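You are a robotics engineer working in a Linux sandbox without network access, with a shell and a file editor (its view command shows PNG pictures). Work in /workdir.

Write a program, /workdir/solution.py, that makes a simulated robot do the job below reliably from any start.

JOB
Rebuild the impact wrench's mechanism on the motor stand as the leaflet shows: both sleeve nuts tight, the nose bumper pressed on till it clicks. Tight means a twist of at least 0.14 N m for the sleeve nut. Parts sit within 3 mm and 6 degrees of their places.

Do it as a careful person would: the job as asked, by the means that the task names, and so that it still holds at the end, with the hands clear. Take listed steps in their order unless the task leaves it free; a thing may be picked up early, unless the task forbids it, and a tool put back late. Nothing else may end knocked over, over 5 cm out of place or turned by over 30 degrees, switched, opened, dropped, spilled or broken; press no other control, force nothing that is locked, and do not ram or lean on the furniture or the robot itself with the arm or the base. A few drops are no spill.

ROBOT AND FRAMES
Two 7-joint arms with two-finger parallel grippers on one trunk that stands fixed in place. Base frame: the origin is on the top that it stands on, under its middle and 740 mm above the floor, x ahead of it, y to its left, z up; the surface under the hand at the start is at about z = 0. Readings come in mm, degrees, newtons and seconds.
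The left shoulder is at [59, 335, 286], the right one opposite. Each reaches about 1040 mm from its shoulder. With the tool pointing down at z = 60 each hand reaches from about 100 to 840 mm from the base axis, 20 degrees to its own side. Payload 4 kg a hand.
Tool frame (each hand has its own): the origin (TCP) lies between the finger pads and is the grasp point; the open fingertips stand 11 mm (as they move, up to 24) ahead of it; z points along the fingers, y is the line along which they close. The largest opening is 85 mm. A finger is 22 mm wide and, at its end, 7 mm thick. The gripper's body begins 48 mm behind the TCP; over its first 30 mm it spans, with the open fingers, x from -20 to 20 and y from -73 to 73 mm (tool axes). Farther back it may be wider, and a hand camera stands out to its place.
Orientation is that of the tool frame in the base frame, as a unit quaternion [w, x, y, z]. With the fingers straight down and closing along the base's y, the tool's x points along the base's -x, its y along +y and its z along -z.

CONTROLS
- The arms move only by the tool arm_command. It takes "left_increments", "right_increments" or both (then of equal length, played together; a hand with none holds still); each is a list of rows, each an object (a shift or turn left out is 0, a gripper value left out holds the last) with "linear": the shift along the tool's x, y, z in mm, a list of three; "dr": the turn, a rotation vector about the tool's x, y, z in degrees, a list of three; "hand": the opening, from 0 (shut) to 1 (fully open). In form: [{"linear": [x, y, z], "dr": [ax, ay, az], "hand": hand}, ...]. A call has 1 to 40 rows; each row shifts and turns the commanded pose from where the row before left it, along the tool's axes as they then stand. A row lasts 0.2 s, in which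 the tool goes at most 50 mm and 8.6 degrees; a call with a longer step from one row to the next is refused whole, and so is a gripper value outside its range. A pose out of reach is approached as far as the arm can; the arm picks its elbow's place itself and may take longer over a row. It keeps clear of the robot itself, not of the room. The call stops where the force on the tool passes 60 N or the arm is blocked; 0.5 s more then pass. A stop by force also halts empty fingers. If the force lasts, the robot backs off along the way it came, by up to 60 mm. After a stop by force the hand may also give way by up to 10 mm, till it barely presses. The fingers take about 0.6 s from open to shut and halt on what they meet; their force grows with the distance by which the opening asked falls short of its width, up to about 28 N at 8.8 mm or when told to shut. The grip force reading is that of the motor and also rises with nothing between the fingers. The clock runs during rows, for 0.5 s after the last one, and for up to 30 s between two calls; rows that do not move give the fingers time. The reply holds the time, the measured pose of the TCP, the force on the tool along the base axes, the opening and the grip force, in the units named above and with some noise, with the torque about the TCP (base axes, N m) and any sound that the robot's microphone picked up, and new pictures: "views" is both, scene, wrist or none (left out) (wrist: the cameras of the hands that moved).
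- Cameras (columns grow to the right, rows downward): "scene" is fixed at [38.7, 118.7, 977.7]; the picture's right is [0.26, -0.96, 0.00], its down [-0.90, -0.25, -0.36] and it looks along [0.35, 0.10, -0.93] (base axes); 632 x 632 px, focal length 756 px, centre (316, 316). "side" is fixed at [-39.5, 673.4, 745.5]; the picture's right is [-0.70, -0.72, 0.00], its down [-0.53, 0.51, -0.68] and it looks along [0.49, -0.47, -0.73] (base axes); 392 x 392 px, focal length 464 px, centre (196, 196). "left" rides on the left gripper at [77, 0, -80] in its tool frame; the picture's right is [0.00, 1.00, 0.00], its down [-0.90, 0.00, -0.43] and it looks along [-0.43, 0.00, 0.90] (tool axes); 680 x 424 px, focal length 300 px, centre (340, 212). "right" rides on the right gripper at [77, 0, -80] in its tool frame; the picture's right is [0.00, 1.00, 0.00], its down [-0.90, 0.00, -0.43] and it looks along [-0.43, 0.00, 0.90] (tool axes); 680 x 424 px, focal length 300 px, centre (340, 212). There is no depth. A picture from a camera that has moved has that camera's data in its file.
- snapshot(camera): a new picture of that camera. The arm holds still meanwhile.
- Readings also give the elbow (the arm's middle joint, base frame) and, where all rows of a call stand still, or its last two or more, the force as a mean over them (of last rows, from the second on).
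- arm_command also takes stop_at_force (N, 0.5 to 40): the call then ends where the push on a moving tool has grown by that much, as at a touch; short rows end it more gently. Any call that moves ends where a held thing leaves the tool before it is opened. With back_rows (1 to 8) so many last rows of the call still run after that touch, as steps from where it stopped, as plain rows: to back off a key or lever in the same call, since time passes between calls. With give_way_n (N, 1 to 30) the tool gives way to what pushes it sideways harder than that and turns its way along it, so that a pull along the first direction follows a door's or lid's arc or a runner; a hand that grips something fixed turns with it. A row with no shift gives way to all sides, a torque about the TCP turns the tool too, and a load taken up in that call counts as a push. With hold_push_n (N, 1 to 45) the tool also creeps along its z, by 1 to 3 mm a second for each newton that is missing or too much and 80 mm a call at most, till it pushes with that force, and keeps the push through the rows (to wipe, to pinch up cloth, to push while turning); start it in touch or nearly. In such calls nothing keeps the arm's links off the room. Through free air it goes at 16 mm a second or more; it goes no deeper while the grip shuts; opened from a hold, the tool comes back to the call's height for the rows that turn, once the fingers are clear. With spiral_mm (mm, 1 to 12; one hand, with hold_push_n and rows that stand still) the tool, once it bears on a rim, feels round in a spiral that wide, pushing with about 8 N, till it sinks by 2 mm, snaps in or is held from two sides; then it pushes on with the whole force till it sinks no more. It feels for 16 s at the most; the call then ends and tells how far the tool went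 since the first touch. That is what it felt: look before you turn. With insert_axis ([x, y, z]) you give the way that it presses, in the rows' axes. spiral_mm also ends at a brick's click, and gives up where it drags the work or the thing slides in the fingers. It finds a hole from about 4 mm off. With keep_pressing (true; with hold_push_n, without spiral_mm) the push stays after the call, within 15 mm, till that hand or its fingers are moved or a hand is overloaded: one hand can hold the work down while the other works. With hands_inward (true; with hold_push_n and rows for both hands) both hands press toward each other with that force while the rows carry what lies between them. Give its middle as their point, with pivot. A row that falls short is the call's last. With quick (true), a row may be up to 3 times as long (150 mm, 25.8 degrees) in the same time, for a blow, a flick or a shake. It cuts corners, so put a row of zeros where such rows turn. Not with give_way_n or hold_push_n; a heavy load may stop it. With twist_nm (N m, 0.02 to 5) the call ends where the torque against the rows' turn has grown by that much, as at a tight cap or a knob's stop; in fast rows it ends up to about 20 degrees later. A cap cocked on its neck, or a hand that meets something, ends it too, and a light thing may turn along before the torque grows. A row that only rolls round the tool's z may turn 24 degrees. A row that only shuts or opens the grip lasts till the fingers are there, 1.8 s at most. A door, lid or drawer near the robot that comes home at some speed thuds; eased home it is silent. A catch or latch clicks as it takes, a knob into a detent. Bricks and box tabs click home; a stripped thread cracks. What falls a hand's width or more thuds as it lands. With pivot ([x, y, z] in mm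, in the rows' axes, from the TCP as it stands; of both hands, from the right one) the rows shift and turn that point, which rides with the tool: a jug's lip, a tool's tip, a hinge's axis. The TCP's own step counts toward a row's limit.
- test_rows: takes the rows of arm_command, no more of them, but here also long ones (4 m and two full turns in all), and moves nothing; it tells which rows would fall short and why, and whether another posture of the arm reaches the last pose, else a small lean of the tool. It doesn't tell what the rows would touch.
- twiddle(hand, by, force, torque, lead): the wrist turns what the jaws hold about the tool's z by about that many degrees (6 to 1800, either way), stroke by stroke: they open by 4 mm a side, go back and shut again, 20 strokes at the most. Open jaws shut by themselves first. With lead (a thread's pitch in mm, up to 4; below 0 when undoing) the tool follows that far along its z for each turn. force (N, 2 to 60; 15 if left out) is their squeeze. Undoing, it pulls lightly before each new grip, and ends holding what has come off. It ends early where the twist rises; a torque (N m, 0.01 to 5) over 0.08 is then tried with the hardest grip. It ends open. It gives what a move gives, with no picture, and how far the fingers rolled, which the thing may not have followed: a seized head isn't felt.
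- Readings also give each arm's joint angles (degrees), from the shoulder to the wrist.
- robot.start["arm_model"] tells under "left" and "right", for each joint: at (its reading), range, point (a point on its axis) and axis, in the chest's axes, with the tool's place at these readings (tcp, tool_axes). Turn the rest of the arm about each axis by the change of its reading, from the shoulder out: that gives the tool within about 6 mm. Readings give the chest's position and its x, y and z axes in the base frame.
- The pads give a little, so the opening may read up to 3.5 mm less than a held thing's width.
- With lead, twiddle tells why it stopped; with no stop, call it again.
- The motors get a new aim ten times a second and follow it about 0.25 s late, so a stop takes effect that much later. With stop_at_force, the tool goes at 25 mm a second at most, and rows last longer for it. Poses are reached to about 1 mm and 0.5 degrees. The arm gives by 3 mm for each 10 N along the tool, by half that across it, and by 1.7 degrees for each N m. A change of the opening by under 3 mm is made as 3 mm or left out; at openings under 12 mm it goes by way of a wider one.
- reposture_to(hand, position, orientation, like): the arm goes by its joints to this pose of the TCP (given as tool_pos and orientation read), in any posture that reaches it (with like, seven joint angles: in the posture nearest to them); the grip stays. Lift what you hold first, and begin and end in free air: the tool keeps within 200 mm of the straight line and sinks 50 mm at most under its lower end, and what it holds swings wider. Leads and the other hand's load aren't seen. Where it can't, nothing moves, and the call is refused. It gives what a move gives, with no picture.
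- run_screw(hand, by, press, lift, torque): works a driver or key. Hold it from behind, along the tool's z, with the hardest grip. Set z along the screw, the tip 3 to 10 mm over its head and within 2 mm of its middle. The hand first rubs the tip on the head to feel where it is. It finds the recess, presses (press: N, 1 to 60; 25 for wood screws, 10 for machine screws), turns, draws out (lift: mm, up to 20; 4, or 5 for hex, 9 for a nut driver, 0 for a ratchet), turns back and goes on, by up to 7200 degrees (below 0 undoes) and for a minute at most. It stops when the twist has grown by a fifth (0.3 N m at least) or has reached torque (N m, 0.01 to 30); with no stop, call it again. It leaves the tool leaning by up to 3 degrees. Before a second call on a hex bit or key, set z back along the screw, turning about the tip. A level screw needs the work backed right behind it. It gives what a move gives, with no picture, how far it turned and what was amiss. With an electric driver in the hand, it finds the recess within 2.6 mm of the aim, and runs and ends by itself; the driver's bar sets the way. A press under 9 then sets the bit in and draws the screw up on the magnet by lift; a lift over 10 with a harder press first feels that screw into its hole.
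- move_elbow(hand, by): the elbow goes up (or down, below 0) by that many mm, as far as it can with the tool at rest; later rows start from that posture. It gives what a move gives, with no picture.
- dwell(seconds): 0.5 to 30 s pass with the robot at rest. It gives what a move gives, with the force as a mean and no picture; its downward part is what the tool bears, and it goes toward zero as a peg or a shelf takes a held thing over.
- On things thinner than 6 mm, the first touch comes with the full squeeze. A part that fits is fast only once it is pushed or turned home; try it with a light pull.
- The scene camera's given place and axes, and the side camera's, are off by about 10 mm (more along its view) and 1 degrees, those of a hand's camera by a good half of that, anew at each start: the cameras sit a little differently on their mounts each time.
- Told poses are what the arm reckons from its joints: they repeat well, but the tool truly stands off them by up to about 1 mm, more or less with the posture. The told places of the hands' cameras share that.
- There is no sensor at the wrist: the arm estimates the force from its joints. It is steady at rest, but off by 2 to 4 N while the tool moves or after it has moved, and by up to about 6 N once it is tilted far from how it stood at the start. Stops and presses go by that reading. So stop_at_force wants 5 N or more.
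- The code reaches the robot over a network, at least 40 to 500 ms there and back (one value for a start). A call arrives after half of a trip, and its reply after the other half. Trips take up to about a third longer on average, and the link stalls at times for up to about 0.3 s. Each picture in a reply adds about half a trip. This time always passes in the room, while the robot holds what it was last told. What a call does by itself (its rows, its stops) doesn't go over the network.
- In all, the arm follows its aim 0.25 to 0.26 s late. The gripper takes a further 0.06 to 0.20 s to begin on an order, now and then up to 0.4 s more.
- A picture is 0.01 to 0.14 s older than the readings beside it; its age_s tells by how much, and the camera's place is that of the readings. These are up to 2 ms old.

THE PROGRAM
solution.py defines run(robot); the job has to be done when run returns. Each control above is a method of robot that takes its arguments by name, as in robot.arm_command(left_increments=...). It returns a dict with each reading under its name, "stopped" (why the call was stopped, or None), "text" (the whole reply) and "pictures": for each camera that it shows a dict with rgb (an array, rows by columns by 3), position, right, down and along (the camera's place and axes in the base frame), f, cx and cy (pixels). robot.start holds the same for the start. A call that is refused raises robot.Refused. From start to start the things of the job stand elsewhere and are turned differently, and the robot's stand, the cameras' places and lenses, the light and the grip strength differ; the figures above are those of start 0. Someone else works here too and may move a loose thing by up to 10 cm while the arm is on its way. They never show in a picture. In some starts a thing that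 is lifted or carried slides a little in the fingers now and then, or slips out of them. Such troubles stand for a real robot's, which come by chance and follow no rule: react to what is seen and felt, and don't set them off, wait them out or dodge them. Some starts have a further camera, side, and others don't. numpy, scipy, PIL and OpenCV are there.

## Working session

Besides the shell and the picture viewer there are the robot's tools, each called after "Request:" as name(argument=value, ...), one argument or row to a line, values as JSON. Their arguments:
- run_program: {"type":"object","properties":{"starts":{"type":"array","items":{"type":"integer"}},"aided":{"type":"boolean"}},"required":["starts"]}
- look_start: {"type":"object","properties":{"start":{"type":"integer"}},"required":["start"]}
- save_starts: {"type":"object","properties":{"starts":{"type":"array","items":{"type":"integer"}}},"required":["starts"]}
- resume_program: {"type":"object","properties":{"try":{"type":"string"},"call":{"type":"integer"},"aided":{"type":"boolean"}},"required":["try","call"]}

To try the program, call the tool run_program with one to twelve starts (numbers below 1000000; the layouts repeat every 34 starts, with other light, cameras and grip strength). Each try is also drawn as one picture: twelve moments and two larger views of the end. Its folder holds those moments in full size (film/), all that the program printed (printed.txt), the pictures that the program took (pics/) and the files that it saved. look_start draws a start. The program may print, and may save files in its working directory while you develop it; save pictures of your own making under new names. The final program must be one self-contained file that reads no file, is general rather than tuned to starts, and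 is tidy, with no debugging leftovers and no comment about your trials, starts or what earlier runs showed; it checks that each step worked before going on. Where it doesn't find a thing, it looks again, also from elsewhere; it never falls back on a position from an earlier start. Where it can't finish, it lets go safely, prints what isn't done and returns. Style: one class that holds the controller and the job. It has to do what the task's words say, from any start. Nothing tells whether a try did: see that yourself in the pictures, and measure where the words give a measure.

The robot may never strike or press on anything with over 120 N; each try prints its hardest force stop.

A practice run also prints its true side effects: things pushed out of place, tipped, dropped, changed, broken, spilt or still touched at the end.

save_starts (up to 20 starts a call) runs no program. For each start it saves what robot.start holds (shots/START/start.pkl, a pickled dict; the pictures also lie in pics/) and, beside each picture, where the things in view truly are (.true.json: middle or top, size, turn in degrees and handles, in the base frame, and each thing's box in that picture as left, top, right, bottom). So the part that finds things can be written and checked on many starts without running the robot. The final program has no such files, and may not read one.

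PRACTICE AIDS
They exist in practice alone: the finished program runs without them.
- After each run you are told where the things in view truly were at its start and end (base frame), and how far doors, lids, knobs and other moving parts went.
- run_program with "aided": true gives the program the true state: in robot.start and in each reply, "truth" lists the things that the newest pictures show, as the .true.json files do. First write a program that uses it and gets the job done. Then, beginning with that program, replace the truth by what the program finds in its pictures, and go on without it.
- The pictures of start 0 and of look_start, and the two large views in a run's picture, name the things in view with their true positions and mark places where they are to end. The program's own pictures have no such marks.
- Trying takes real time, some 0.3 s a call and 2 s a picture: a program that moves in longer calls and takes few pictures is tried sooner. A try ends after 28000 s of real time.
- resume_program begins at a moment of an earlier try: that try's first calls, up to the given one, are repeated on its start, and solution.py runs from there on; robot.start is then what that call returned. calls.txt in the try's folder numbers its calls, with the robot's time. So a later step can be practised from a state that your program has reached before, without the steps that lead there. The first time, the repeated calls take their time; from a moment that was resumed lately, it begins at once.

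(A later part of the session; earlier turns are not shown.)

```bash
cd /workdir && cat src/3_vision.py
```

```text
# ---------------------------------------------------------------- pictures

def lookup(image, pixels):
    """The image's values at these pixels; zero outside it."""
    flat = np.ascontiguousarray(pixels, np.float32).reshape(-1, 2)
    values = cv2.remap(image, np.resize(flat, (len(flat) // 1024 + 1, 1024, 2)), None, cv2.INTER_LINEAR)
    return values.reshape(-1, *image.shape[2:])[:len(flat)].reshape(pixels.shape[:-1] + image.shape[2:])


def project(view, points):
    local = (points - view.pose[:3, 3]) @ view.pose[:3, :3]
    return local[..., :2] / np.maximum(local[..., 2:], 1.0) * view.f + view.centre


def rays(view, pixels):
    return unit(np.c_[(pixels - view.centre) / view.f, np.ones(len(pixels))] @ view.pose[:3, :3].T)


def edge_field(image):
    """Each pixel's edge direction as a doubled-angle vector, of length near 1 where the contrast is good."""
    smooth = np.log(cv2.GaussianBlur(image, (0, 0), 0.7) + 0.25)
    u, v = cv2.Sobel(smooth, -1, 1, 0) / 8, cv2.Sobel(smooth, -1, 0, 1) / 8
    uu, vv, uv = (u * u).mean(2), (v * v).mean(2), (u * v).mean(2)
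    return cv2.GaussianBlur(np.dstack([vv - uu, -2 * uv]) / (uu + vv + 0.025 ** 2)[..., None], (0, 0), 1.0)


def make_view(image, pose, f, centre, hand, free):
    """A picture made ready for fitting. `free` marks the pixels that count, `open` those whose edges are yet to be explained."""
    field = np.dstack([edge_field(image), free]) * free[..., None]
    return SimpleNamespace(image=image, pose=pose, f=f, centre=centre, hand=hand, free=free, open=free, field=field,
                           rough=cv2.GaussianBlur(field, (0, 0), 2.5))


def views_of(point, views, count=6):
    """The nearest views that show this point."""
    showing = [view for view in views if lookup(view.free, project(view, point)) > 0]
    return sorted(showing, key=lambda view: norm(view.pose[:3, 3] - point))[:count]


def mosaic(views, places):
    """The colour that most views see at each of these points."""
    colours = np.array([np.where(lookup(view.free, project(view, places))[:, None] > 0.99,
                                 lookup(view.image, project(view, places)), 2) for view in views])
    return np.take_along_axis(np.sort(colours, 0), (colours < 2).sum(0)[None] // 2, 0)[0]


def yellowness(colours):
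    return np.median(np.log((colours[:, 1] + 0.04) / (colours[:, 2] + 0.04)))


# ---------------------------------------------------------------- camera calibration

def match_features(views):
    """Follows spots of texture through the views: the view, the spot and the pixel of each sighting."""
    sift = cv2.SIFT_create(1500, contrastThreshold=0.008, enable_precise_upscale=True)
    pixels, marks = [], []
    for view in views:
        keys, mark = sift.detectAndCompute(np.uint8(255 * view.image.mean(2)), np.uint8(view.free))
        pixels.append(np.array([key.pt for key in keys]).reshape(-1, 2))
        marks.append(np.sqrt(mark / mark.sum(1, keepdims=True)) if keys else None)
    first = np.cumsum([0] + [len(found) for found in pixels])
    links = [np.zeros((2, 0), int)]
    for i, j in itertools.combinations(np.flatnonzero(np.diff(first) > 10), 2):
        alike = marks[i] @ marks[j].T
        a, b = np.arange(len(alike)), alike.argmax(1)
        best = alike[a, b]
        mutual = best >= alike.max(0)[b]
        alike[a, b] = 0
        square = unit(np.cross(rays(views[i], pixels[i]), rays(views[j], pixels[j][b])))
        miss = abs(square @ (views[i].pose[:3, 3] - views[j].pose[:3, 3]))
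        good = mutual & (1 - best < 0.55 * (1 - alike.max(1))) & (miss < 30)
        if good.sum() >= 6:
            links.append(np.stack([first[i] + a[good], first[j] + b[good]]))
    links = np.hstack(links)
    spot = connected_components(coo_matrix((np.ones(links.shape[1]), tuple(links)), shape=(first[-1],) * 2))[1]
    which = np.repeat(np.arange(len(views)), np.diff(first))
    count, distinct = np.bincount(spot), np.bincount(np.unique(np.stack([spot, which]), axis=1)[0])
    keep = ((count >= 3) & (count == distinct))[spot]
    return which[keep], np.unique(spot[keep], return_inverse=True)[1], np.vstack(pixels)[keep]


def summed(index, values, count):
    total = np.zeros((count,) + values.shape[1:])
    np.add.at(total, index, values)
    return total


def small_move(step):
    return frame(step[..., :3], Rotation.from_rotvec(step[..., 3:]).as_matrix())


def adjust_views(views):
    """Bundle adjustment. Corrects the views' poses, and gives each hand's camera error and its arm's offset."""
    which, spot, pixels = match_features(views)
    if len(spot) < 200:
        raise RuntimeError('the pictures show too little to calibrate the cameras')
    n, m, f, centre = len(views), spot.max() + 1, views[0].f, views[0].centre
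    told = np.array([view.pose for view in views])
    ways = unit(np.einsum('kij,kj->ki', told[which, :3, :3], np.c_[(pixels - centre) / f, np.ones(len(pixels))]))
    across = np.eye(3) - ways[:, :, None] * ways[:, None]
    spots = np.linalg.solve(summed(spot, across, m) + 1e-4 * np.eye(3), summed(spot, across @ told[which, :3, 3:], m))[..., 0]
    shared = np.vstack([np.kron([view.hand == hand for hand in SIDE],
                                np.c_[np.eye(6), np.r_[view.pose[:3, :3].T, np.zeros((3, 3))]]) for view in views])
    shared_doubt = np.tile([10.0] * 3 + [0.012] * 3 + [1.0] * 3, 2) ** 2
    prior = inverse(shared * shared_doubt @ shared.T + np.diag(np.tile([0.4] * 3 + [0.001] * 3, n) ** 2))
    shifts = np.zeros((n, 6))
    for scale in np.maximum(12 * 0.7 ** np.arange(16), 0.8):
        poses = (told @ small_move(shifts))[which]
        local = np.einsum('kij,ki->kj', poses[:, :3, :3], spots[spot] - poses[:, :3, 3])
        depth = np.maximum(local[:, 2:], 50)
        error = pixels - centre - f * local[:, :2] / depth
        weight = 1 / (1 + (error ** 2).sum(1) / scale ** 2) ** 2
        slope = f / depth[:, None] * (np.eye(2, 3) - (local[:, :2] / depth)[:, :, None] * Z)
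        by_spot = slope @ poses[:, :3, :3].transpose(0, 2, 1)
        by_view = np.concatenate([-slope, np.cross(slope, local[:, None])], 2)
        spot_t, view_t = (by.transpose(0, 2, 1) * weight[:, None, None] for by in (by_spot, by_view))
        doubt = inverse(summed(spot, spot_t @ by_spot, m) + 1e-4 * np.eye(3))
        pull = summed(spot, spot_t @ error[..., None], m).ravel()
        mixed, eased = np.zeros((2, n, 6, m, 3))
        mixed[which, :, spot], eased[which, :, spot] = view_t @ by_spot, view_t @ by_spot @ doubt[spot]
        mixed, eased = mixed.reshape(6 * n, -1), eased.reshape(6 * n, -1)
        step = np.linalg.solve(block_diag(*summed(which, view_t @ by_view, n)) + prior - eased @ mixed.T,
                               summed(which, view_t @ error[..., None], n).ravel() - prior @ shifts.ravel() - eased @ pull)
        shifts += step.reshape(n, 6)
        spots += (doubt @ (pull - step @ mixed).reshape(m, 3, 1))[..., 0]
    sink = BOARD_TOP - np.median(spots[abs(spots[:, 2] - BOARD_TOP) < 4, 2])
    for view, shift in zip(views, shifts):
        view.pose = raised(view.pose @ small_move(shift), sink)
    errors = (shared_doubt * (shared.T @ prior @ shifts.ravel())).reshape(2, 9)
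    log('calibration', len(spot), round(sink, 2), errors[0] * ([1] * 3 + [1e3] * 3 + [1] * 3), errors[1] * ([1] * 3 + [1e3] * 3 + [1] * 3))  #D
    return {hand: (small_move(error[:6]), frame(error[6:] + Z * sink)) for hand, error in zip(SIDE, errors)}


# ---------------------------------------------------------------- laying shapes on pictures

# The least merit of a fit that finds a thing, and of one that bears out a place known otherwise.
SURE, SEEN = 0.5, 0.3


def edge_points(shape, eye):
    """The shape's edge samples; those of round walls lie on the outline as seen from the eye, or from each eye."""
    way = eye[..., None, :2] - shape.points[:, :2]
    span = np.maximum(norm(way, axis=-1), 1e-3)
    share = np.minimum(abs(shape.radii) / span, 1)
    towards, aside = abs(shape.radii) * share / span, shape.radii * np.sqrt(1 - share ** 2) / span
    x = shape.points[:, 0] + towards * way[..., 0] - aside * way[..., 1]
    y = shape.points[:, 1] + towards * way[..., 1] + aside * way[..., 0]
    return np.stack([x, y, np.broadcast_to(shape.points[:, 2], x.shape)], -1)


def hidden(shape, points, eye):
    """Whether the shape stands between each point and the eye."""
    way, points = np.float32(unit(eye - points)), np.float32(points)
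    along = np.float32(np.maximum(((shape.middle - points) * way).sum(-1) - shape.reach, 0) + 0.5)
    blocked = np.zeros(points.shape[:-1], bool)
    for step in range(40):
        gap = distance(shape.blocks, points + way * along[..., None])
        blocked |= gap < -0.25
        along += np.maximum(gap, 0.5 + 0.1 * step)
    return blocked | (distance(shape.blocks, points) < -0.1)


def visible_edges(shape, pose, view, others):
    """The edge samples that this view shows past the other bodies: their points and their directions."""
    eye = view.pose[:3, 3]
    own_eye = apply(inverse(pose), eye)
    local = edge_points(shape, own_eye)
    points = apply(pose, local)
    seen = (lookup(view.free, project(view, points)) > 0.99) & ~hidden(shape, local, own_eye)
    way = apply(pose, shape.middle) - eye
    for other, place in others:
        offset = apply(place, other.middle) - eye
        if norm(offset - np.clip(offset @ way / (way @ way), 0, 1) * way) < shape.reach + other.reach:
            back = inverse(place)
            seen[seen] = ~hidden(other, apply(back, points[seen]), apply(back, eye))
    return local[seen], shape.tangents[seen]


def without(view, bodies, covered=()):
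    """The view with the edges of these bodies blanked, and all of what the covered ones hide."""
    keep = np.ones(view.free.shape, np.uint8)
    for shape, pose in bodies:
        local, tangents = visible_edges(shape, pose, view, ())
        ends = [project(view, apply(pose, local + way * shape.pitch * tangents)) for way in (-0.6, 0.6)]
        cv2.polylines(keep, list(np.int32(np.stack(ends, 1) + 0.5)), False, 0, 4)
    for shape, pose in covered:
        points = apply(pose, shape.rims)
        points = points[(points - view.pose[:3, 3]) @ view.pose[:3, 2] > 20]
        if len(points) > 2:
            cv2.fillConvexPoly(keep, cv2.convexHull(np.int32(project(view, points))), 0)
    field = view.field * np.dstack([keep, keep, 0.5 + 0.5 * keep]).astype(np.float32)
    return SimpleNamespace(**{**vars(view), 'field': field, 'rough': cv2.GaussianBlur(field, (0, 0), 2.5), 'open': view.open * keep})


def find_edges(view, pixels, normals, reach):
    """The offset to the likeliest edge of the picture along each normal, and that edge's contrast."""
    steps = np.arange(-np.ceil(2 * reach) - 1.5, np.ceil(2 * reach) + 1.6, 0.5)
    line = pixels[:, None] + normals[:, None] * steps[:, None]
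    aside = normals[:, None, ::-1] * [1, -1]
    profile = sum(lookup(view.image, line + k * aside) for k in (-1, 0, 1)) / 3
    slope = np.sqrt(((profile[:, 2:] - profile[:, :-2]) ** 2).mean(-1))
    before, peak, after, steps = slope[:, :-2], slope[:, 1:-1], slope[:, 2:], steps[2:-2]
    merit = np.where((peak > before) & (peak >= after), peak / (peak + 0.06) * np.exp(-0.5 * (steps / reach) ** 2), 0)
    pick = np.arange(len(pixels)), merit.argmax(1)
    shift = 0.25 * (after - before)[pick] / np.maximum((2 * peak - before - after)[pick], 1e-6)
    offsets = steps[pick[1]] + np.clip(shift, -0.25, 0.25)
    return offsets, peak[pick] * (merit[pick] > 0) * lookup(view.open, pixels + normals * offsets[:, None])


def fit(shape, pose, views, doubt, reaches=(3, 2, 1.5, 1, 1), others=()):
    """Moves the pose, within its doubt (3 shifts, 3 turns), till the shape's edges lie on those of the pictures.

    Gives the pose and the share of the edges that were met."""
    prior = np.diag(1 / np.square(np.array(doubt, float)))
    total = np.zeros(6)
    for count, reach in enumerate(reaches):
        if count % 3 == 0:
            edges = [(view, *visible_edges(shape, pose, view, others)) for view in views]
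            edges = [entry for entry in edges if len(entry[1]) >= 5]
            if not edges:
                return pose, 0.0
        centre = apply(pose, shape.middle)
        found = []
        for view, local, tangents in edges:
            points = apply(pose, local)
            pixels = project(view, points)
            normals = unit(project(view, apply(pose, local + 0.1 * tangents)) - pixels)[:, ::-1] * [1, -1]
            slope = np.stack([((project(view, points + 0.1 * axis) - pixels) * normals).sum(1) * 10 for axis in (X, Y, Z)], 1)
            found.append(np.c_[slope, np.radians(np.cross(points - centre, slope)), *find_edges(view, pixels, normals, reach)])
        found = np.vstack(found)
        slope, offset, contrast = found[:, :6], found[:, 6], found[:, 7]
        step = np.zeros(6)
        for _ in range(4):
            weight = contrast ** 2 / (contrast ** 2 + 0.04 ** 2) / (1 + ((offset - slope @ step) / (0.6 * reach)) ** 2) ** 2
            weighed = slope.T * weight * min(1, 50 * len(edges) / len(weight))
            step = np.linalg.solve(weighed @ slope + prior, weighed @ offset - prior @ total)
        pose, total = nudged(pose, step, centre), total + step
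    return pose, float(weight.mean())


def aspects(shape):
    """For each direction of view, 64 edge samples that show, in an order that spreads any first few well."""
    if shape.aspects is None:
        rise, about = np.radians(combinations(range(6, 180, 12), range(-174, 180, 12))).T
        ways = np.c_[np.sin(rise) * np.cos(about), np.sin(rise) * np.sin(about), np.cos(rise)]
        eyes = shape.middle + max(300, 3 * shape.reach) * ways
        points = edge_points(shape, eyes)
        share = np.arange(64) * 0.618034 % 1
        picks = np.array([np.flatnonzero(seen)[(share * seen.sum()).astype(int)]
                          for seen in ~hidden(shape, points, eyes[:, None])])
        shape.aspects = np.float32(np.dstack([np.take_along_axis(points, picks[..., None], 1), shape.tangents[picks]]))
    return shape.aspects


def likeness(shape, poses, views, samples=64, nearest=6, rough=False):
    """How well the edges in the nearest views bear out each of many poses, from about 0 to 1."""
    middles = apply(poses, shape.middle)
    spans = np.array([norm(middles - view.pose[:3, 3], axis=1) for view in views])
    if shape.reach < 200:
        spans += 1e4 * np.array([lookup(view.free, project(view, middles)) < 1 for view in views])
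    limit = np.minimum(np.sort(spans, 0)[min(nearest, len(views)) - 1], 650)
    total, count = np.zeros((2, len(poses)))
    for view, span in zip(views, spans):
        use = np.flatnonzero(span <= limit)
        local = np.float32(inverse(view.pose) @ poses[use])
        spin = local[:, :3, :3].transpose(0, 2, 1)
        eye = unit(-(spin @ local[:, :3, 3:])[..., 0] - shape.middle)
        rise = np.degrees(np.arccos(eye[:, 2] * 0.9999)) // 12
        about = (np.degrees(np.arctan2(eye[:, 1], eye[:, 0])) + 180) // 12 % 30
        edges = aspects(shape)[(rise * 30 + about).astype(int), :samples]
        points, tangents = edges[..., :3] @ spin + local[:, None, :3, 3], edges[..., 3:] @ spin
        slant = points[..., :2] / np.maximum(points[..., 2:], 1)
        u, v = np.moveaxis(tangents[..., :2] - slant * tangents[..., 2:], -1, 0)
        field = lookup(view.rough if rough else view.field, slant * view.f + np.float32(view.centre))
        total[use] += ((field[..., 0] * (u * u - v * v) + field[..., 1] * 2 * u * v) / (u * u + v * v + 1e-3)).sum(1)
        count[use] += field[..., 2].sum(1)
    return total / (count + 0.25 * samples)


def likeliest(shape, groups, views, rough=False):
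    """Of the poses in all these groups, those that the views bear out best, the best first."""
    poses, scores, waiting = np.zeros((0, 4, 4)), np.zeros(0), []
    for group in itertools.chain(groups, [None]):
        waiting += [] if group is None else [group]
        if waiting and (group is None or sum(map(len, waiting)) > 40000):
            fresh, waiting = np.vstack(waiting), []
            scores = np.r_[scores, likeness(shape, fresh, views, 12, 2, rough)]
            best = np.argsort(-scores)[:20000]
            poses, scores = np.r_[poses, fresh][best], scores[best]
    for samples, nearest in ((24, 4), (64, 6)):
        poses = poses[np.argsort(-likeness(shape, poses, views, samples, nearest, rough))[:2000]]
    return poses


def resting(shape, axes, places, floor):
    """Poses with these axes, the shape's middle over each place and its lowest point on the floor."""
    heights = np.broadcast_to(floor - (shape.rims @ axes[2]).min(), len(places))
    return frame(np.c_[places - (axes @ shape.middle)[:2], heights], axes)


def beyond(pose, slab, places):
    """How far each place lies beyond the slab's four edges: +x, +y, -x, -y."""
    local = (places - pose[:2, 3]) @ pose[:2, :2]
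    return np.c_[local, -local] - np.tile([slab.length, slab.width], 2) / 2


def rest_poses(kind, places, slabs):
    """Groups of poses in which a thing can rest at these places: upright or fallen, flat or over a slab's edge.

    The slabs, each with its pose, stand on one another."""
    shape = kind.shape
    pace = 5 if shape.reach > 50 else 8 if shape.reach > 40 else 12
    upright = [turn(Z, yaw) for yaw in np.arange(0, kind.period or 1, pace)]
    fallen = [turn(Z, yaw) @ turn(Y, tilt) @ turn(Z, roll) for tilt, roll in kind.lying
              for yaw in np.arange(0, (kind.period or 1) if tilt == 180 else 180 if kind in REVERSIBLE else 360, pace)]
    leaning = [(tilt, axes) for tilt in (16, 27, 38) for axes in upright if shape.reach < 40]
    leaning += [(tilt, axes) for tilt in (8, 16) for axes in fallen if 30 < shape.reach < 50]
    floor, flat = 0, places
    for pose, slab in slabs:
        edges = beyond(pose, slab, places)
        if slab.low == 0:
            for side, outward in enumerate((pose[:3, 0], pose[:3, 1], -pose[:3, 0], -pose[:3, 1])):
                out, along = edges[:, side], np.delete(edges, side, 1).max(1)
                near = places[(out > -3 - 0.2 * shape.reach) & (out < shape.reach) & (along < 5)]
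                yield from (resting(shape, turn(np.cross(Z, outward), tilt) @ axes, near, floor) for tilt, axes in leaning)
            flat = flat[beyond(pose, slab, flat).max(1) > 0]
        yield from (resting(shape, axes, flat, floor) for axes in upright + fallen)
        floor, flat = pose[2, 3] + slab.high, places[edges.max(1) <= 0]
    yield from (resting(shape, axes, flat, floor) for axes in upright + fallen)


def busy_places(views, low, high, reach, pitch=2.5):
    """Places on a grid; where the grid is large, only those with many edges within this reach."""
    xs, ys = (np.arange(a, b, pitch) for a, b in zip(low, high))
    places = combinations(xs, ys)
    points = np.c_[places, np.full(len(places), 10)]
    total = 0
    for view in views:
        field = lookup(view.field, project(view, points))
        total += np.c_[np.hypot(field[:, 0], field[:, 1]), field[:, 2]] * (norm(points - view.pose[:3, 3], axis=1) < 520)[:, None]
    size = 2 * int(reach / pitch) + 1
    density = cv2.blur((total[:, 0] / (total[:, 1] + 0.5)).reshape(len(xs), -1), (size, size)).ravel()
    return places[np.argsort(-density)[:max(5000, len(places) // 5)]]


def overlapping(one, other):
    """Whether two things would take up the same room; narrow bores count as filled."""
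    for a, b in ((one, other), (other, one)):
        blocks = [block for block in a.kind.shape.blocks if block.solid or block.length > 30]
        points = np.r_[b.kind.shape.rims, b.kind.shape.core]
        if (distance(blocks, apply(inverse(a.pose) @ b.pose, points)) < -1).mean() > 0.04:
            return True
    return False


def fixtures(board, views):
    """The shapes and poses of the robot's trunk and of what stands round the board: wall, leaflet and cloth."""
    poses = frame(board[:3, 3] + combinations(np.arange(150, 180, 2), np.arange(-130, 130, 2), [0]), turn(Y, -60))
    found = [(TRUNK, np.eye(4)), (WALL, board), (LEAFLET, poses[likeness(LEAFLET, poses, views, 64, 12).argmax()])]
    places = board[:3, 3] + combinations(range(-300, 300, 10), range(-700, 700, 10), [80])
    colours = mosaic(views, places)
    teal = places[colours[:, 1] > colours[:, 0]]
    if len(teal) > 100:
        found.append((CLOTH, frame(np.median(teal, 0) * [1, 1, 0])))
    log('leaflet, cloth', [pose[:3, 3] - board[:3, 3] for _, pose in found[2:]])  #D
    return found
```

```bash
cd /workdir && sed -n 1,420p src/4_job.py
```

```text
# ---------------------------------------------------------------- the job

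class Mechanic:
    """Works both arms, one at a time, keeps track of the bench and carries out the leaflet's steps."""

    def __init__(self, robot):
        self.robot, self.reading, self.heard = robot, robot.start, ''
        chest = np.array(robot.start['chest position'])
        self.arms = {hand: read_arm(robot.start['arm_model'][hand], chest) for hand in SIDE}
        self.errors = {hand: (np.eye(4), np.eye(4)) for hand in SIDE}
        self.hand, self.board, self.hues, self.stand = 'left', None, None, None
        self.fixtures, self.loose, self.built = [], [], []
        self.held, self.hold = None, None  # the thing in the fingers, and its pose in the tool frame
        self.span, self.opening = 0, 0  # the fingers' width on it, and the width that lets it go
        self.leads = []  # where to look for the things whose places aren't known: kind and place, the likeliest first
        self.aim = self.tool()

    # ---- readings and pictures

    def call(self, control, aim=None, **arguments):
        """Gives an order, keeps track of the pose that the arm aims at, and tells why it was stopped, if it was."""
        self.reading = getattr(self.robot, control)(**arguments)
        stopped, tool = self.reading['stopped'] or '', self.tool()
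        trace(self, control, arguments, aim)  #D
        self.heard += str(self.reading.get('heard', ''))
        if stopped or aim is None or norm(tool[:3, 3] - aim[:3, 3]) > 3:
            self.aim = tool
        else:
            self.aim = nudged(aim, 0.1 * difference(tool, aim), aim[:3, 3])
        if self.held:
            self.check_grip(stopped)
        return stopped

    def check_grip(self, stopped):
        if 'left the tool' in stopped or self.width() < 3:
            self.part_with()
            raise RuntimeError('it slipped out of the fingers')
        if self.held.kind is not BUMPER and (self.sensed('gripper_force') < 5 or self.width() < self.span - 3):
            raise RuntimeError('it slid in the fingers')

    def part_with(self):
        """Notes that the held thing is no longer held, and where that was."""
        self.leads.insert(0, (self.held.kind, self.aim[:2, 3]))
        self.held = None

    def sensed(self, name):
        return np.array(self.reading[f'{self.hand}_{name}'])

    def width(self):
        return float(self.sensed('width'))

    def tool(self):
        axes = Rotation.from_quat(np.roll(self.sensed('orientation'), -1)).as_matrix()
        return self.errors[self.hand][1] @ frame(self.sensed('tool_pos'), axes)

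    def camera(self):
        """The hand camera's pose in the tool frame."""
        return CAMERA @ self.errors[self.hand][0]

    def look(self):
        """A view from the hand's camera, with the fingers masked."""
        picture = self.robot.snapshot(camera=self.hand)['pictures'][self.hand]
        mount, offset = self.errors[self.hand]
        axes = Rotation.from_matrix(np.c_[picture['right'], picture['down'], picture['along']]).as_matrix()
        lens = SimpleNamespace(pose=self.camera(), f=picture['f'], centre=np.array([picture['cx'], picture['cy']]) - 0.5)
        free = np.zeros(picture['rgb'].shape[:2], np.float32)
        free[3:-3, 3:-3] = 1
        for block in gripper(round(self.width()))[0].blocks:
            grown = corners(block, 8 if self.board is None else 0.6)
            cv2.fillConvexPoly(free, cv2.convexHull(np.int32(project(lens, grown))), 0)
        pose = offset @ frame(picture['position'], axes) @ mount
        return make_view(np.float32(picture['rgb']) / 255, pose, lens.f, lens.centre, self.hand, free)

    # ---- room to move

    def things(self):
        return [thing for thing in [self.stand, *self.built, *self.loose] if thing is not None]

    def bodies(self, skip=None):
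        return [(thing.kind.shape, thing.pose) for thing in self.things() if thing is not skip]

    def summit(self):
        """The height of the highest thing."""
        return max([0] + [apply(pose, shape.rims)[:, 2].max() for shape, pose in self.bodies()])

    def floor(self, places):
        return BOARD_TOP * (beyond(self.board, BOARD_SLAB, places).max(1) < 0)

    def gaps(self, points, skip=None, most=30.0):
        """How far each point is from everything but the bench."""
        gaps = np.full(points.shape[:-1], most)
        for shape, pose in self.fixtures + self.bodies(skip):
            near = norm(points - apply(pose, shape.middle), axis=-1) < shape.reach + most
            gaps[near] = np.minimum(gaps[near], distance(shape.blocks, apply(inverse(pose), points[near])))
        return gaps

    def bench_gaps(self, points):
        return np.minimum(points[..., 2], distance(BOARD.blocks, apply(inverse(self.board), points)))

    def clearance(self, points, skip=None):
        """How far each point is from everything. The bench, which is known best, counts as twice as far."""
        return np.minimum(2 * self.bench_gaps(points), self.gaps(points, skip, 45.0))

    def room(self, poses, width, skip=None):
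        """The hand's clearance at each tool pose; the farther back from the fingertips, the more is kept in reserve."""
        points = gripper(round(width))[1]
        return (self.clearance(apply(poses, points), skip) - reserve(points)).min(-1)

    def slack(self, poses):
        return posture(self.arms[self.hand], poses)[1]

    def load(self, poses):
        """Points on the held thing, at each of these tool poses."""
        return apply(poses @ self.hold, self.held.kind.shape.rims[::3]) if self.held else apply(poses, np.zeros((1, 3)))

    def route(self, goal):
        """The corners of the lowest clear way to the goal (up, across, down), and which way round the wrist rolls."""
        start = self.aim
        lowest = max(start[2, 3], goal[2, 3], 0 if self.held or norm((goal - start)[:2, 3]) < 100 else 145)
        for height, long_way in itertools.product(np.arange(lowest, 430, 20), (False, True)):
            top = [raised(pose, height - pose[2, 3]) for pose in (start, goal)]
            across = sweep(*top, 12, long_way)
            joints, slack = posture(self.arms[self.hand], np.r_[sweep(start, top[0], 20), across, sweep(top[1], goal, 20)])
            if slack.min() > 0 and abs(np.diff(joints, axis=0)).max() < 60:
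                step = difference(*top)
                near = norm(step[:3]) < 6 and norm(step[3:]) < 6 and not long_way
                if near or min(self.room(across, self.width()).min(), self.clearance(self.load(across)).min()) > 12:
                    return top, long_way
        return None, False

    # ---- moves

    def command(self, rows, aim=None, **options):
        return self.call('arm_command', aim, **{f'{self.hand}_increments': rows}, **options)

    def follow(self, poses, **options):
        """Takes the tool through these poses, a row for each; tells why it stopped short, if it did."""
        for first in range(0, len(poses), 40):
            some = poses[first:first + 40]
            rows = [{'linear': row[:3, 3].tolist(), 'dr': Rotation.from_matrix(row[:3, :3]).as_rotvec(degrees=True).tolist()}
                    for row in inverse(np.r_[[self.aim], some[:-1]]) @ some]
            stopped = self.command(rows, some[-1], **options)
            if stopped:
                return stopped
        return ''

    def glide(self, goal, step=30, long_way=False):
        """A straight move through free air. Fingers that merely part from something go on."""
        stopped = self.follow(sweep(self.aim, goal, step, long_way))
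        if 'left the tool' in stopped:
            stopped = self.follow(sweep(self.aim, goal, step, long_way))
        if stopped:
            raise RuntimeError(stopped)

    def feel(self, goal, step):
        """A slow, straight move that ends at a touch; tells whether it did."""
        return bool(self.follow(sweep(self.aim, goal, step), stop_at_force=7))

    def swing(self, goal):
        """Goes by the joints to a pose high over the bench, ending with the elbow up."""
        told = inverse(self.errors[self.hand][1]) @ goal
        stopped = self.call('reposture_to', goal, hand=self.hand, position=told[:3, 3].tolist(),
                            orientation=np.roll(Rotation.from_matrix(told[:3, :3]).as_quat(), 1).tolist(),
                            like=posture(self.arms[self.hand], goal[None])[0][0].tolist())
        if stopped:
            raise RuntimeError(stopped)

    def travel(self, goal):
        """Takes the tool over whatever is in the way to the goal."""
        top, long_way = self.route(goal)
        log('travel', goal[:3, 3], None if top is None else round(top[0][2, 3]), long_way)  #D
        if top is None:
            height = max(330, self.summit() + self.aim[2, 3] - self.load(self.aim)[:, 2].min() + 90)
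            self.rise(height)
            self.swing(raised(goal, max(0, height - goal[2, 3])))
        else:
            self.rise(top[0][2, 3])
            self.glide(top[1], 35, long_way)
            if abs(self.sensed('joint angles')[2]) > 30:
                self.call('move_elbow', self.aim, hand=self.hand, by=100)
        if norm(self.aim[:3, 3] - goal[:3, 3]) > 1:
            self.glide(goal, 20)

    def rise(self, height):
        if height > self.aim[2, 3] + 1:
            self.glide(raised(self.aim, height - self.aim[2, 3]))

    def set_fingers(self, width):
        self.command([{'hand': float(np.clip(width / OPEN, 0, 1))}], self.aim)

    def park(self):
        """Takes the hand up and to its own side, clear of the bench and of the other hand's work."""
        sign = SIDE[self.hand]
        aside = 410 + 90 * sign if self.stand is None else np.clip(420 + sign * self.stand.pose[1, 3], 330, 520)
        goal = frame([280, sign * aside, 380], pointing_down(90 * sign))
        if norm(self.tool()[:3, 3] - goal[:3, 3]) > 10:
            self.rise(300)
            self.swing(goal)

    def use(self, hand):
        if hand != self.hand:
            self.park()
            self.hand = hand
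            self.aim = self.tool()

    # ---- finding things

    def survey(self, shift=(0, 0, 0)):
        """Views of the whole bench by both hands."""
        views, lift = [], max(0, self.summit() - 125)
        for hand in ('right', 'left'):
            self.use(hand)
            self.rise(240 + lift)
            for x, y, z, yaw, pitch in SURVEY:
                place = (np.array([x, y, z + lift]) + shift) * [1, SIDE[hand], 1]
                self.swing(frame(place, pointing_down(SIDE[hand] * yaw, pitch)))
                views.append(self.look())
        return views

    def views_round(self, place):
        """Views of a place from four sides."""
        views = []
        for yaw in SIDE[self.hand] * np.array([0, 90, 180, 270]):
            poses = np.array([frame(place, pointing_down(yaw + more, pitch)) @ frame(-CAMERA[:3, 3] - CAMERA[:3, 2] * span)
                              for span, pitch, more in itertools.product((260, 320), (0, 20, -15, 35), (0, -30, 30))])
            poses = poses[(self.slack(poses) > 5) & (self.room(poses, self.width()) > 25) & (poses[:, 2, 3] > 145)]
            if len(poses):
                self.travel(poses[0])
                views.append(self.look())
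        keep_views('round', views)  #D
        return views

    def map_bench(self):
        """Calibrates the cameras, and finds the board, what stands round it, the stand and the parts."""
        views = self.survey()
        self.errors = adjust_views(views)
        self.aim = self.errors[self.hand][1] @ self.aim
        keep_views('survey', views)  #D
        self.find_board(views)
        self.locate(views, self.board[:2, 3], 480)

    def find_board(self, views):
        poses = resting(BOARD, np.eye(3), combinations(np.arange(250, 450, 2.5), np.arange(-280, 280, 2.5)), 0)
        pose = poses[likeness(BOARD, poses, views[::2], 32, 12).argmax()]
        self.board = fit(BOARD, pose, views, [3, 3, 0.01, 0.01, 0.01, 1])[0]
        log('board', self.board[:3, 3])  #D
        self.fixtures = fixtures(self.board, views)
        places = apply(self.board, combinations(range(-130, 131, 10), range(-350, 351, 10), [BOARD_TOP]))
        self.hues = {hand: yellowness(mosaic([view for view in views if view.hand == hand], places)) for hand in SIDE}

    def missing(self):
        """The kinds of the things whose places aren't known, once for each thing."""
        wanted = [STAND] + [step.kind for step in STEPS]
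        for thing in self.things() + [self.held] * bool(self.held):
            wanted.remove(thing.kind)
        return wanted

    def weigh(self, kind, pose, views, reaches=(2, 1.5, 1), others=(), doubt=None):
        """A thing fitted to the views near this pose, with the merit of the fit."""
        shape = kind.shape
        near = views_of(apply(pose, shape.middle), views)
        if not near:
            return SimpleNamespace(kind=kind, pose=pose, views=[], merit=0)
        doubt = doubt or ([3, 3, 0.2, 0.05, 0.05, 8] if tilt_of(pose) < 2 else [3, 3, 1.5, 6, 6, 8])
        pose, share = fit(shape, pose, near, doubt, reaches, others)
        core = apply(pose, shape.core)
        hue = np.median([yellowness(lookup(view.image, project(view, core))) - self.hues[view.hand] for view in near])
        merit = likeness(shape, pose[None], near)[0] + share - np.clip(max(kind.hue[0] - hue, hue - kind.hue[1]), 0, 0.25)
        return SimpleNamespace(kind=kind, pose=pose, views=near, merit=merit)

    def candidates(self, kind, views, centre, radius):
        """The likeliest things of this kind round a place."""
        shape, large = kind.shape, kind.shape.reach > 40
        low, high = np.maximum(centre - radius, [50, -750]), np.minimum(centre + radius, [620, 750])
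        if large:
            places = combinations(*(np.arange(a, b, 5 if shape.reach > 50 else 3.5) for a, b in zip(low, high)))
            places = places[beyond(self.board, BOARD_SLAB, places).max(1) < (30 if radius < 500 and not self.stand else 200)]
        else:
            places = busy_places(views, low, high, shape.reach)
        slabs = [(self.board, BOARD_SLAB)]
        if self.stand and kind is not STAND:
            slabs += [(self.stand.pose, STAND_FOOT), (self.stand.pose, STAND_PLATE)]
        poses = likeliest(shape, rest_poses(kind, places, slabs), views, large)
        others = [] if kind is STAND else self.bodies()
        for other, pose in others:
            poses = poses[distance(other.blocks, apply(inverse(pose) @ poses, shape.core[:20])).min(1) > -1.5]
        found = []
        while len(poses) and len(found) < 12:
            close = frame(combinations(np.arange(-3, 3.1), np.arange(-3, 3.1), [0])) @ poses[0]
            pose = close[likeness(shape, close, views).argmax()]
            thing = self.weigh(kind, pose, views, (4, 3, 2, 1.5, 1) if large else (2, 1.5, 1), others)
            rims = apply(thing.pose, shape.rims)
            afloat = min([self.bench_gaps(rims).min()] + [distance(other.blocks, apply(inverse(at), rims)).min() for other, at in others])
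            thing.merit -= 0.06 * np.clip(abs(afloat) - 1, 0, 5) + 0.2 * (tilt_of(thing.pose) / 180) ** 2
            found.append(thing)
            middles = apply(poses, shape.middle)
            apart = norm(middles - middles[0], axis=1) > max(5, 0.3 * shape.reach)
            poses = poses[apart | (poses[:, :3, 2] @ poses[0, :3, 2] < 0.9)]
        return found

    def locate(self, views, centre, radius, only=None):
        """Looks for the missing things round a place. The plainest are taken first, and their edges blanked for the rest."""
        for least in (0.9, 0.7, SURE):
            kinds = {kind.name: kind for kind in self.missing() if only is None or kind is only}.values()
            if not kinds:
                return
            leaflet = [body for body in self.fixtures if body[0] is LEAFLET]
            rest = [without(view, self.bodies() + [(BOARD, self.board)] * (least < 0.9), leaflet) for view in views]
            found = [thing for kind in kinds for thing in self.candidates(kind, rest, centre, radius)]
            for thing in sorted(found, key=lambda thing: -thing.merit):
                if thing.merit > least and thing.kind in self.missing() and not any(overlapping(thing, other) for other in self.things()):
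                    self.admit(thing, views)
                elif least == SURE and thing.kind in self.missing():
                    log('  not', thing.kind.name, apply(thing.pose, thing.kind.shape.middle).round(1), round(tilt_of(thing.pose)), round(thing.merit, 2)) if thing.merit > 0.2 else 0  #D
                    self.leads.append((thing.kind, thing.pose[:2, 3]))

    def admit(self, thing, views):
        """Adds a found thing to those known. Its pins tell which way round the stand is."""
        log('found', thing.kind.name, apply(thing.pose, thing.kind.shape.middle).round(1), round(tilt_of(thing.pose)), round(thing.merit, 2))  #D
        near = views_of(apply(thing.pose, thing.kind.shape.middle), views, 10)
        thing.views = near[:3]
        if thing.kind is STAND:
            turned = self.weigh(STAND, thing.pose @ frame(axes=turn(Z, 180)), views)
            self.stand = max(thing, turned, key=lambda stand: fit(PIN_HEADS, stand.pose, near, [0.3] * 6, (1.5, 1))[1])
        else:
            self.loose.append(thing)

    def on_stand(self, step, views):
        """The step's part as the views show it best on its way down to its place."""
        heights = {step.place[2], step.place[2] + step.proud, *(gate - 1.5 for gate in step.gates)}
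        poses = [self.stand.pose @ frame((*step.place[:2], height)) for height in sorted(heights)]
        found = [self.weigh(step.kind, pose, views, others=self.bodies(), doubt=[0.7, 0.7, 1.5, 0.3, 0.3, 4]) for pose in poses]
        log('on stand', [(round(float((inverse(self.stand.pose) @ thing.pose)[2, 3]) - step.place[2], 1), round(float(thing.merit), 2)) for thing in found])  #D
        return max(found, key=lambda thing: thing.merit + 0.1 * self.in_place(thing, step))

    def in_place(self, thing, step):
        """Whether the thing sits in the step's place, or would with only its screwing or pressing left to do."""
        offset = difference(inverse(self.stand.pose) @ thing.pose, frame(step.place))
        period = thing.kind.period
        turned = abs((offset[5] + period / 2) % period - period / 2) if period else 0
        return norm(offset[:2]) < 2.5 and -2.5 < offset[2] < 2.5 + step.proud and tilt_of(thing.pose) < 5 and turned < 5

    def search_leads(self, step):
        """Looks from close by round the likeliest places of a missing part."""
        places = [place for kind, place in self.leads if kind is step.kind]
        self.leads = [lead for lead in self.leads if lead[0] is not step.kind]
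        for _ in range(3):
            if places and step.kind in self.missing():
                centre = places[0]
                places = [place for place in places if norm(place - centre) > 80]
                near_stand = norm(centre - self.stand.pose[:2, 3]) < 70
                views = self.views_round(np.r_[centre, (self.stand.pose[2, 3] + step.place[2]) * near_stand])
                if views and near_stand:
                    part = self.on_stand(step, views)
                    self.loose += [part] * bool(part.merit > SURE)
                if views:
                    self.locate(views, centre, 150, step.kind)

    def search(self, step):
        """Looks for the step's part if its place isn't known: where it is likeliest, then all over the bench."""
        for shift in (None, (25, 30, 0), (-10, -25, 10)):
            if shift and (self.stand is None or step.kind in self.missing()):
                views = self.survey(shift)
                keep_views('again', views)  #D
                known, self.loose, self.leads = self.loose, [], []
                self.locate(views, self.board[:2, 3], 700)
                for thing in known:
                    if thing.kind in self.missing() and not any(overlapping(thing, other) for other in self.things()):
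                        self.loose.append(thing)
            if self.stand:
                self.search_leads(step)
        if self.stand is None or step.kind not in [thing.kind for thing in self.loose]:
            raise LookupError('not found: ' + ', '.join(kind.name for kind in self.missing()))

    # ---- planning grips

    def placings(self, step, grip):
        """Poses of the part on the stand, turned in each way that fits, and how good each is with this grip."""
        poses = frame(step.place, turn(Z, np.arange(0, 360, step.kind.period or 5)))
        tools = self.stand.pose @ poses @ grip
        room = np.minimum(self.room(tools, step.kind.width), self.room(tools, step.kind.width + 7))
        slack = np.minimum(self.slack(tools), self.slack(raised(tools, step.gates[0] + 40 - step.place[2])))
        return poses, np.where(slack > 3, np.minimum(room, 12) + 0.01 * np.minimum(slack, 40), -99)

    def free_spots(self, thing):
        """Roomy places on the board or table, in easy reach, where the thing could stand; the best first."""
        spread = norm(thing.kind.shape.rims[:, :2], axis=1).max()
        places = combinations(range(200, 520, 20), range(-600, 600, 20))
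        out = beyond(self.board, BOARD_SLAB, places).max(1)
        spots = np.c_[places, self.floor(places)]
        free = np.minimum(self.gaps(spots + 5 * Z, thing, 120.0) - spread, 55)
        reach = self.slack(frame(spots + 20 * Z, pointing_down(0)))
        keep = ((out < -spread - 15) | (out > spread + 35)) & (free > 20) & (reach > 8)
        return spots[keep][np.argsort((0.08 * norm(places - thing.pose[:2, 3], axis=1) - free)[keep])[:10]]

    def staging(self, thing, grip, width):
        """A tool pose that puts the thing, held like this, down on a free spot; None if there is none."""
        shape = thing.kind.shape
        leans = leanings(thing)
        for lean, spot in itertools.product(leans[headroom(shape, grip, width, leans) > 3], self.free_spots(thing)):
            tools = frame(spot, turn(Z, np.arange(0, 360, 20))) @ leant(shape, grip, lean) @ grip
            slack = np.minimum(self.slack(tools), self.slack(raised(tools, 80)))
            if slack.max() > 10:
                tools, slack = tools[slack > 10], slack[slack > 10]
                room = np.minimum.reduce([self.room(backed(tools, way), width + 8, thing) for way in (0, 30)])
                if room.max() > 3:
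                    return tools[np.argmax(np.minimum(room, 10) + 0.02 * slack)]
        return None

    def usable(self, thing, width, grips, merits):
        """Plans for the best of these grips that the arm reaches and the hand has room for."""
        tools = thing.pose @ grips
        slack = np.minimum.reduce([self.slack(backed(tools, way)) for way in (0, STANDOFF)] + [self.slack(raised(tools, 50))])
        merits = merits + 0.05 * np.minimum(slack, 40)
        order = np.array([k for k in np.argsort(-merits) if slack[k] > 3], int)
        for first, opening in itertools.product(range(0, min(len(order), 900), 100), (width + 12, width + 7)):
            some = order[first:first + 100]
            some = some[distance(thing.kind.shape.blocks, apply(grips[some], gripper(round(width + 4))[1])).min(1) > 0.7]
```

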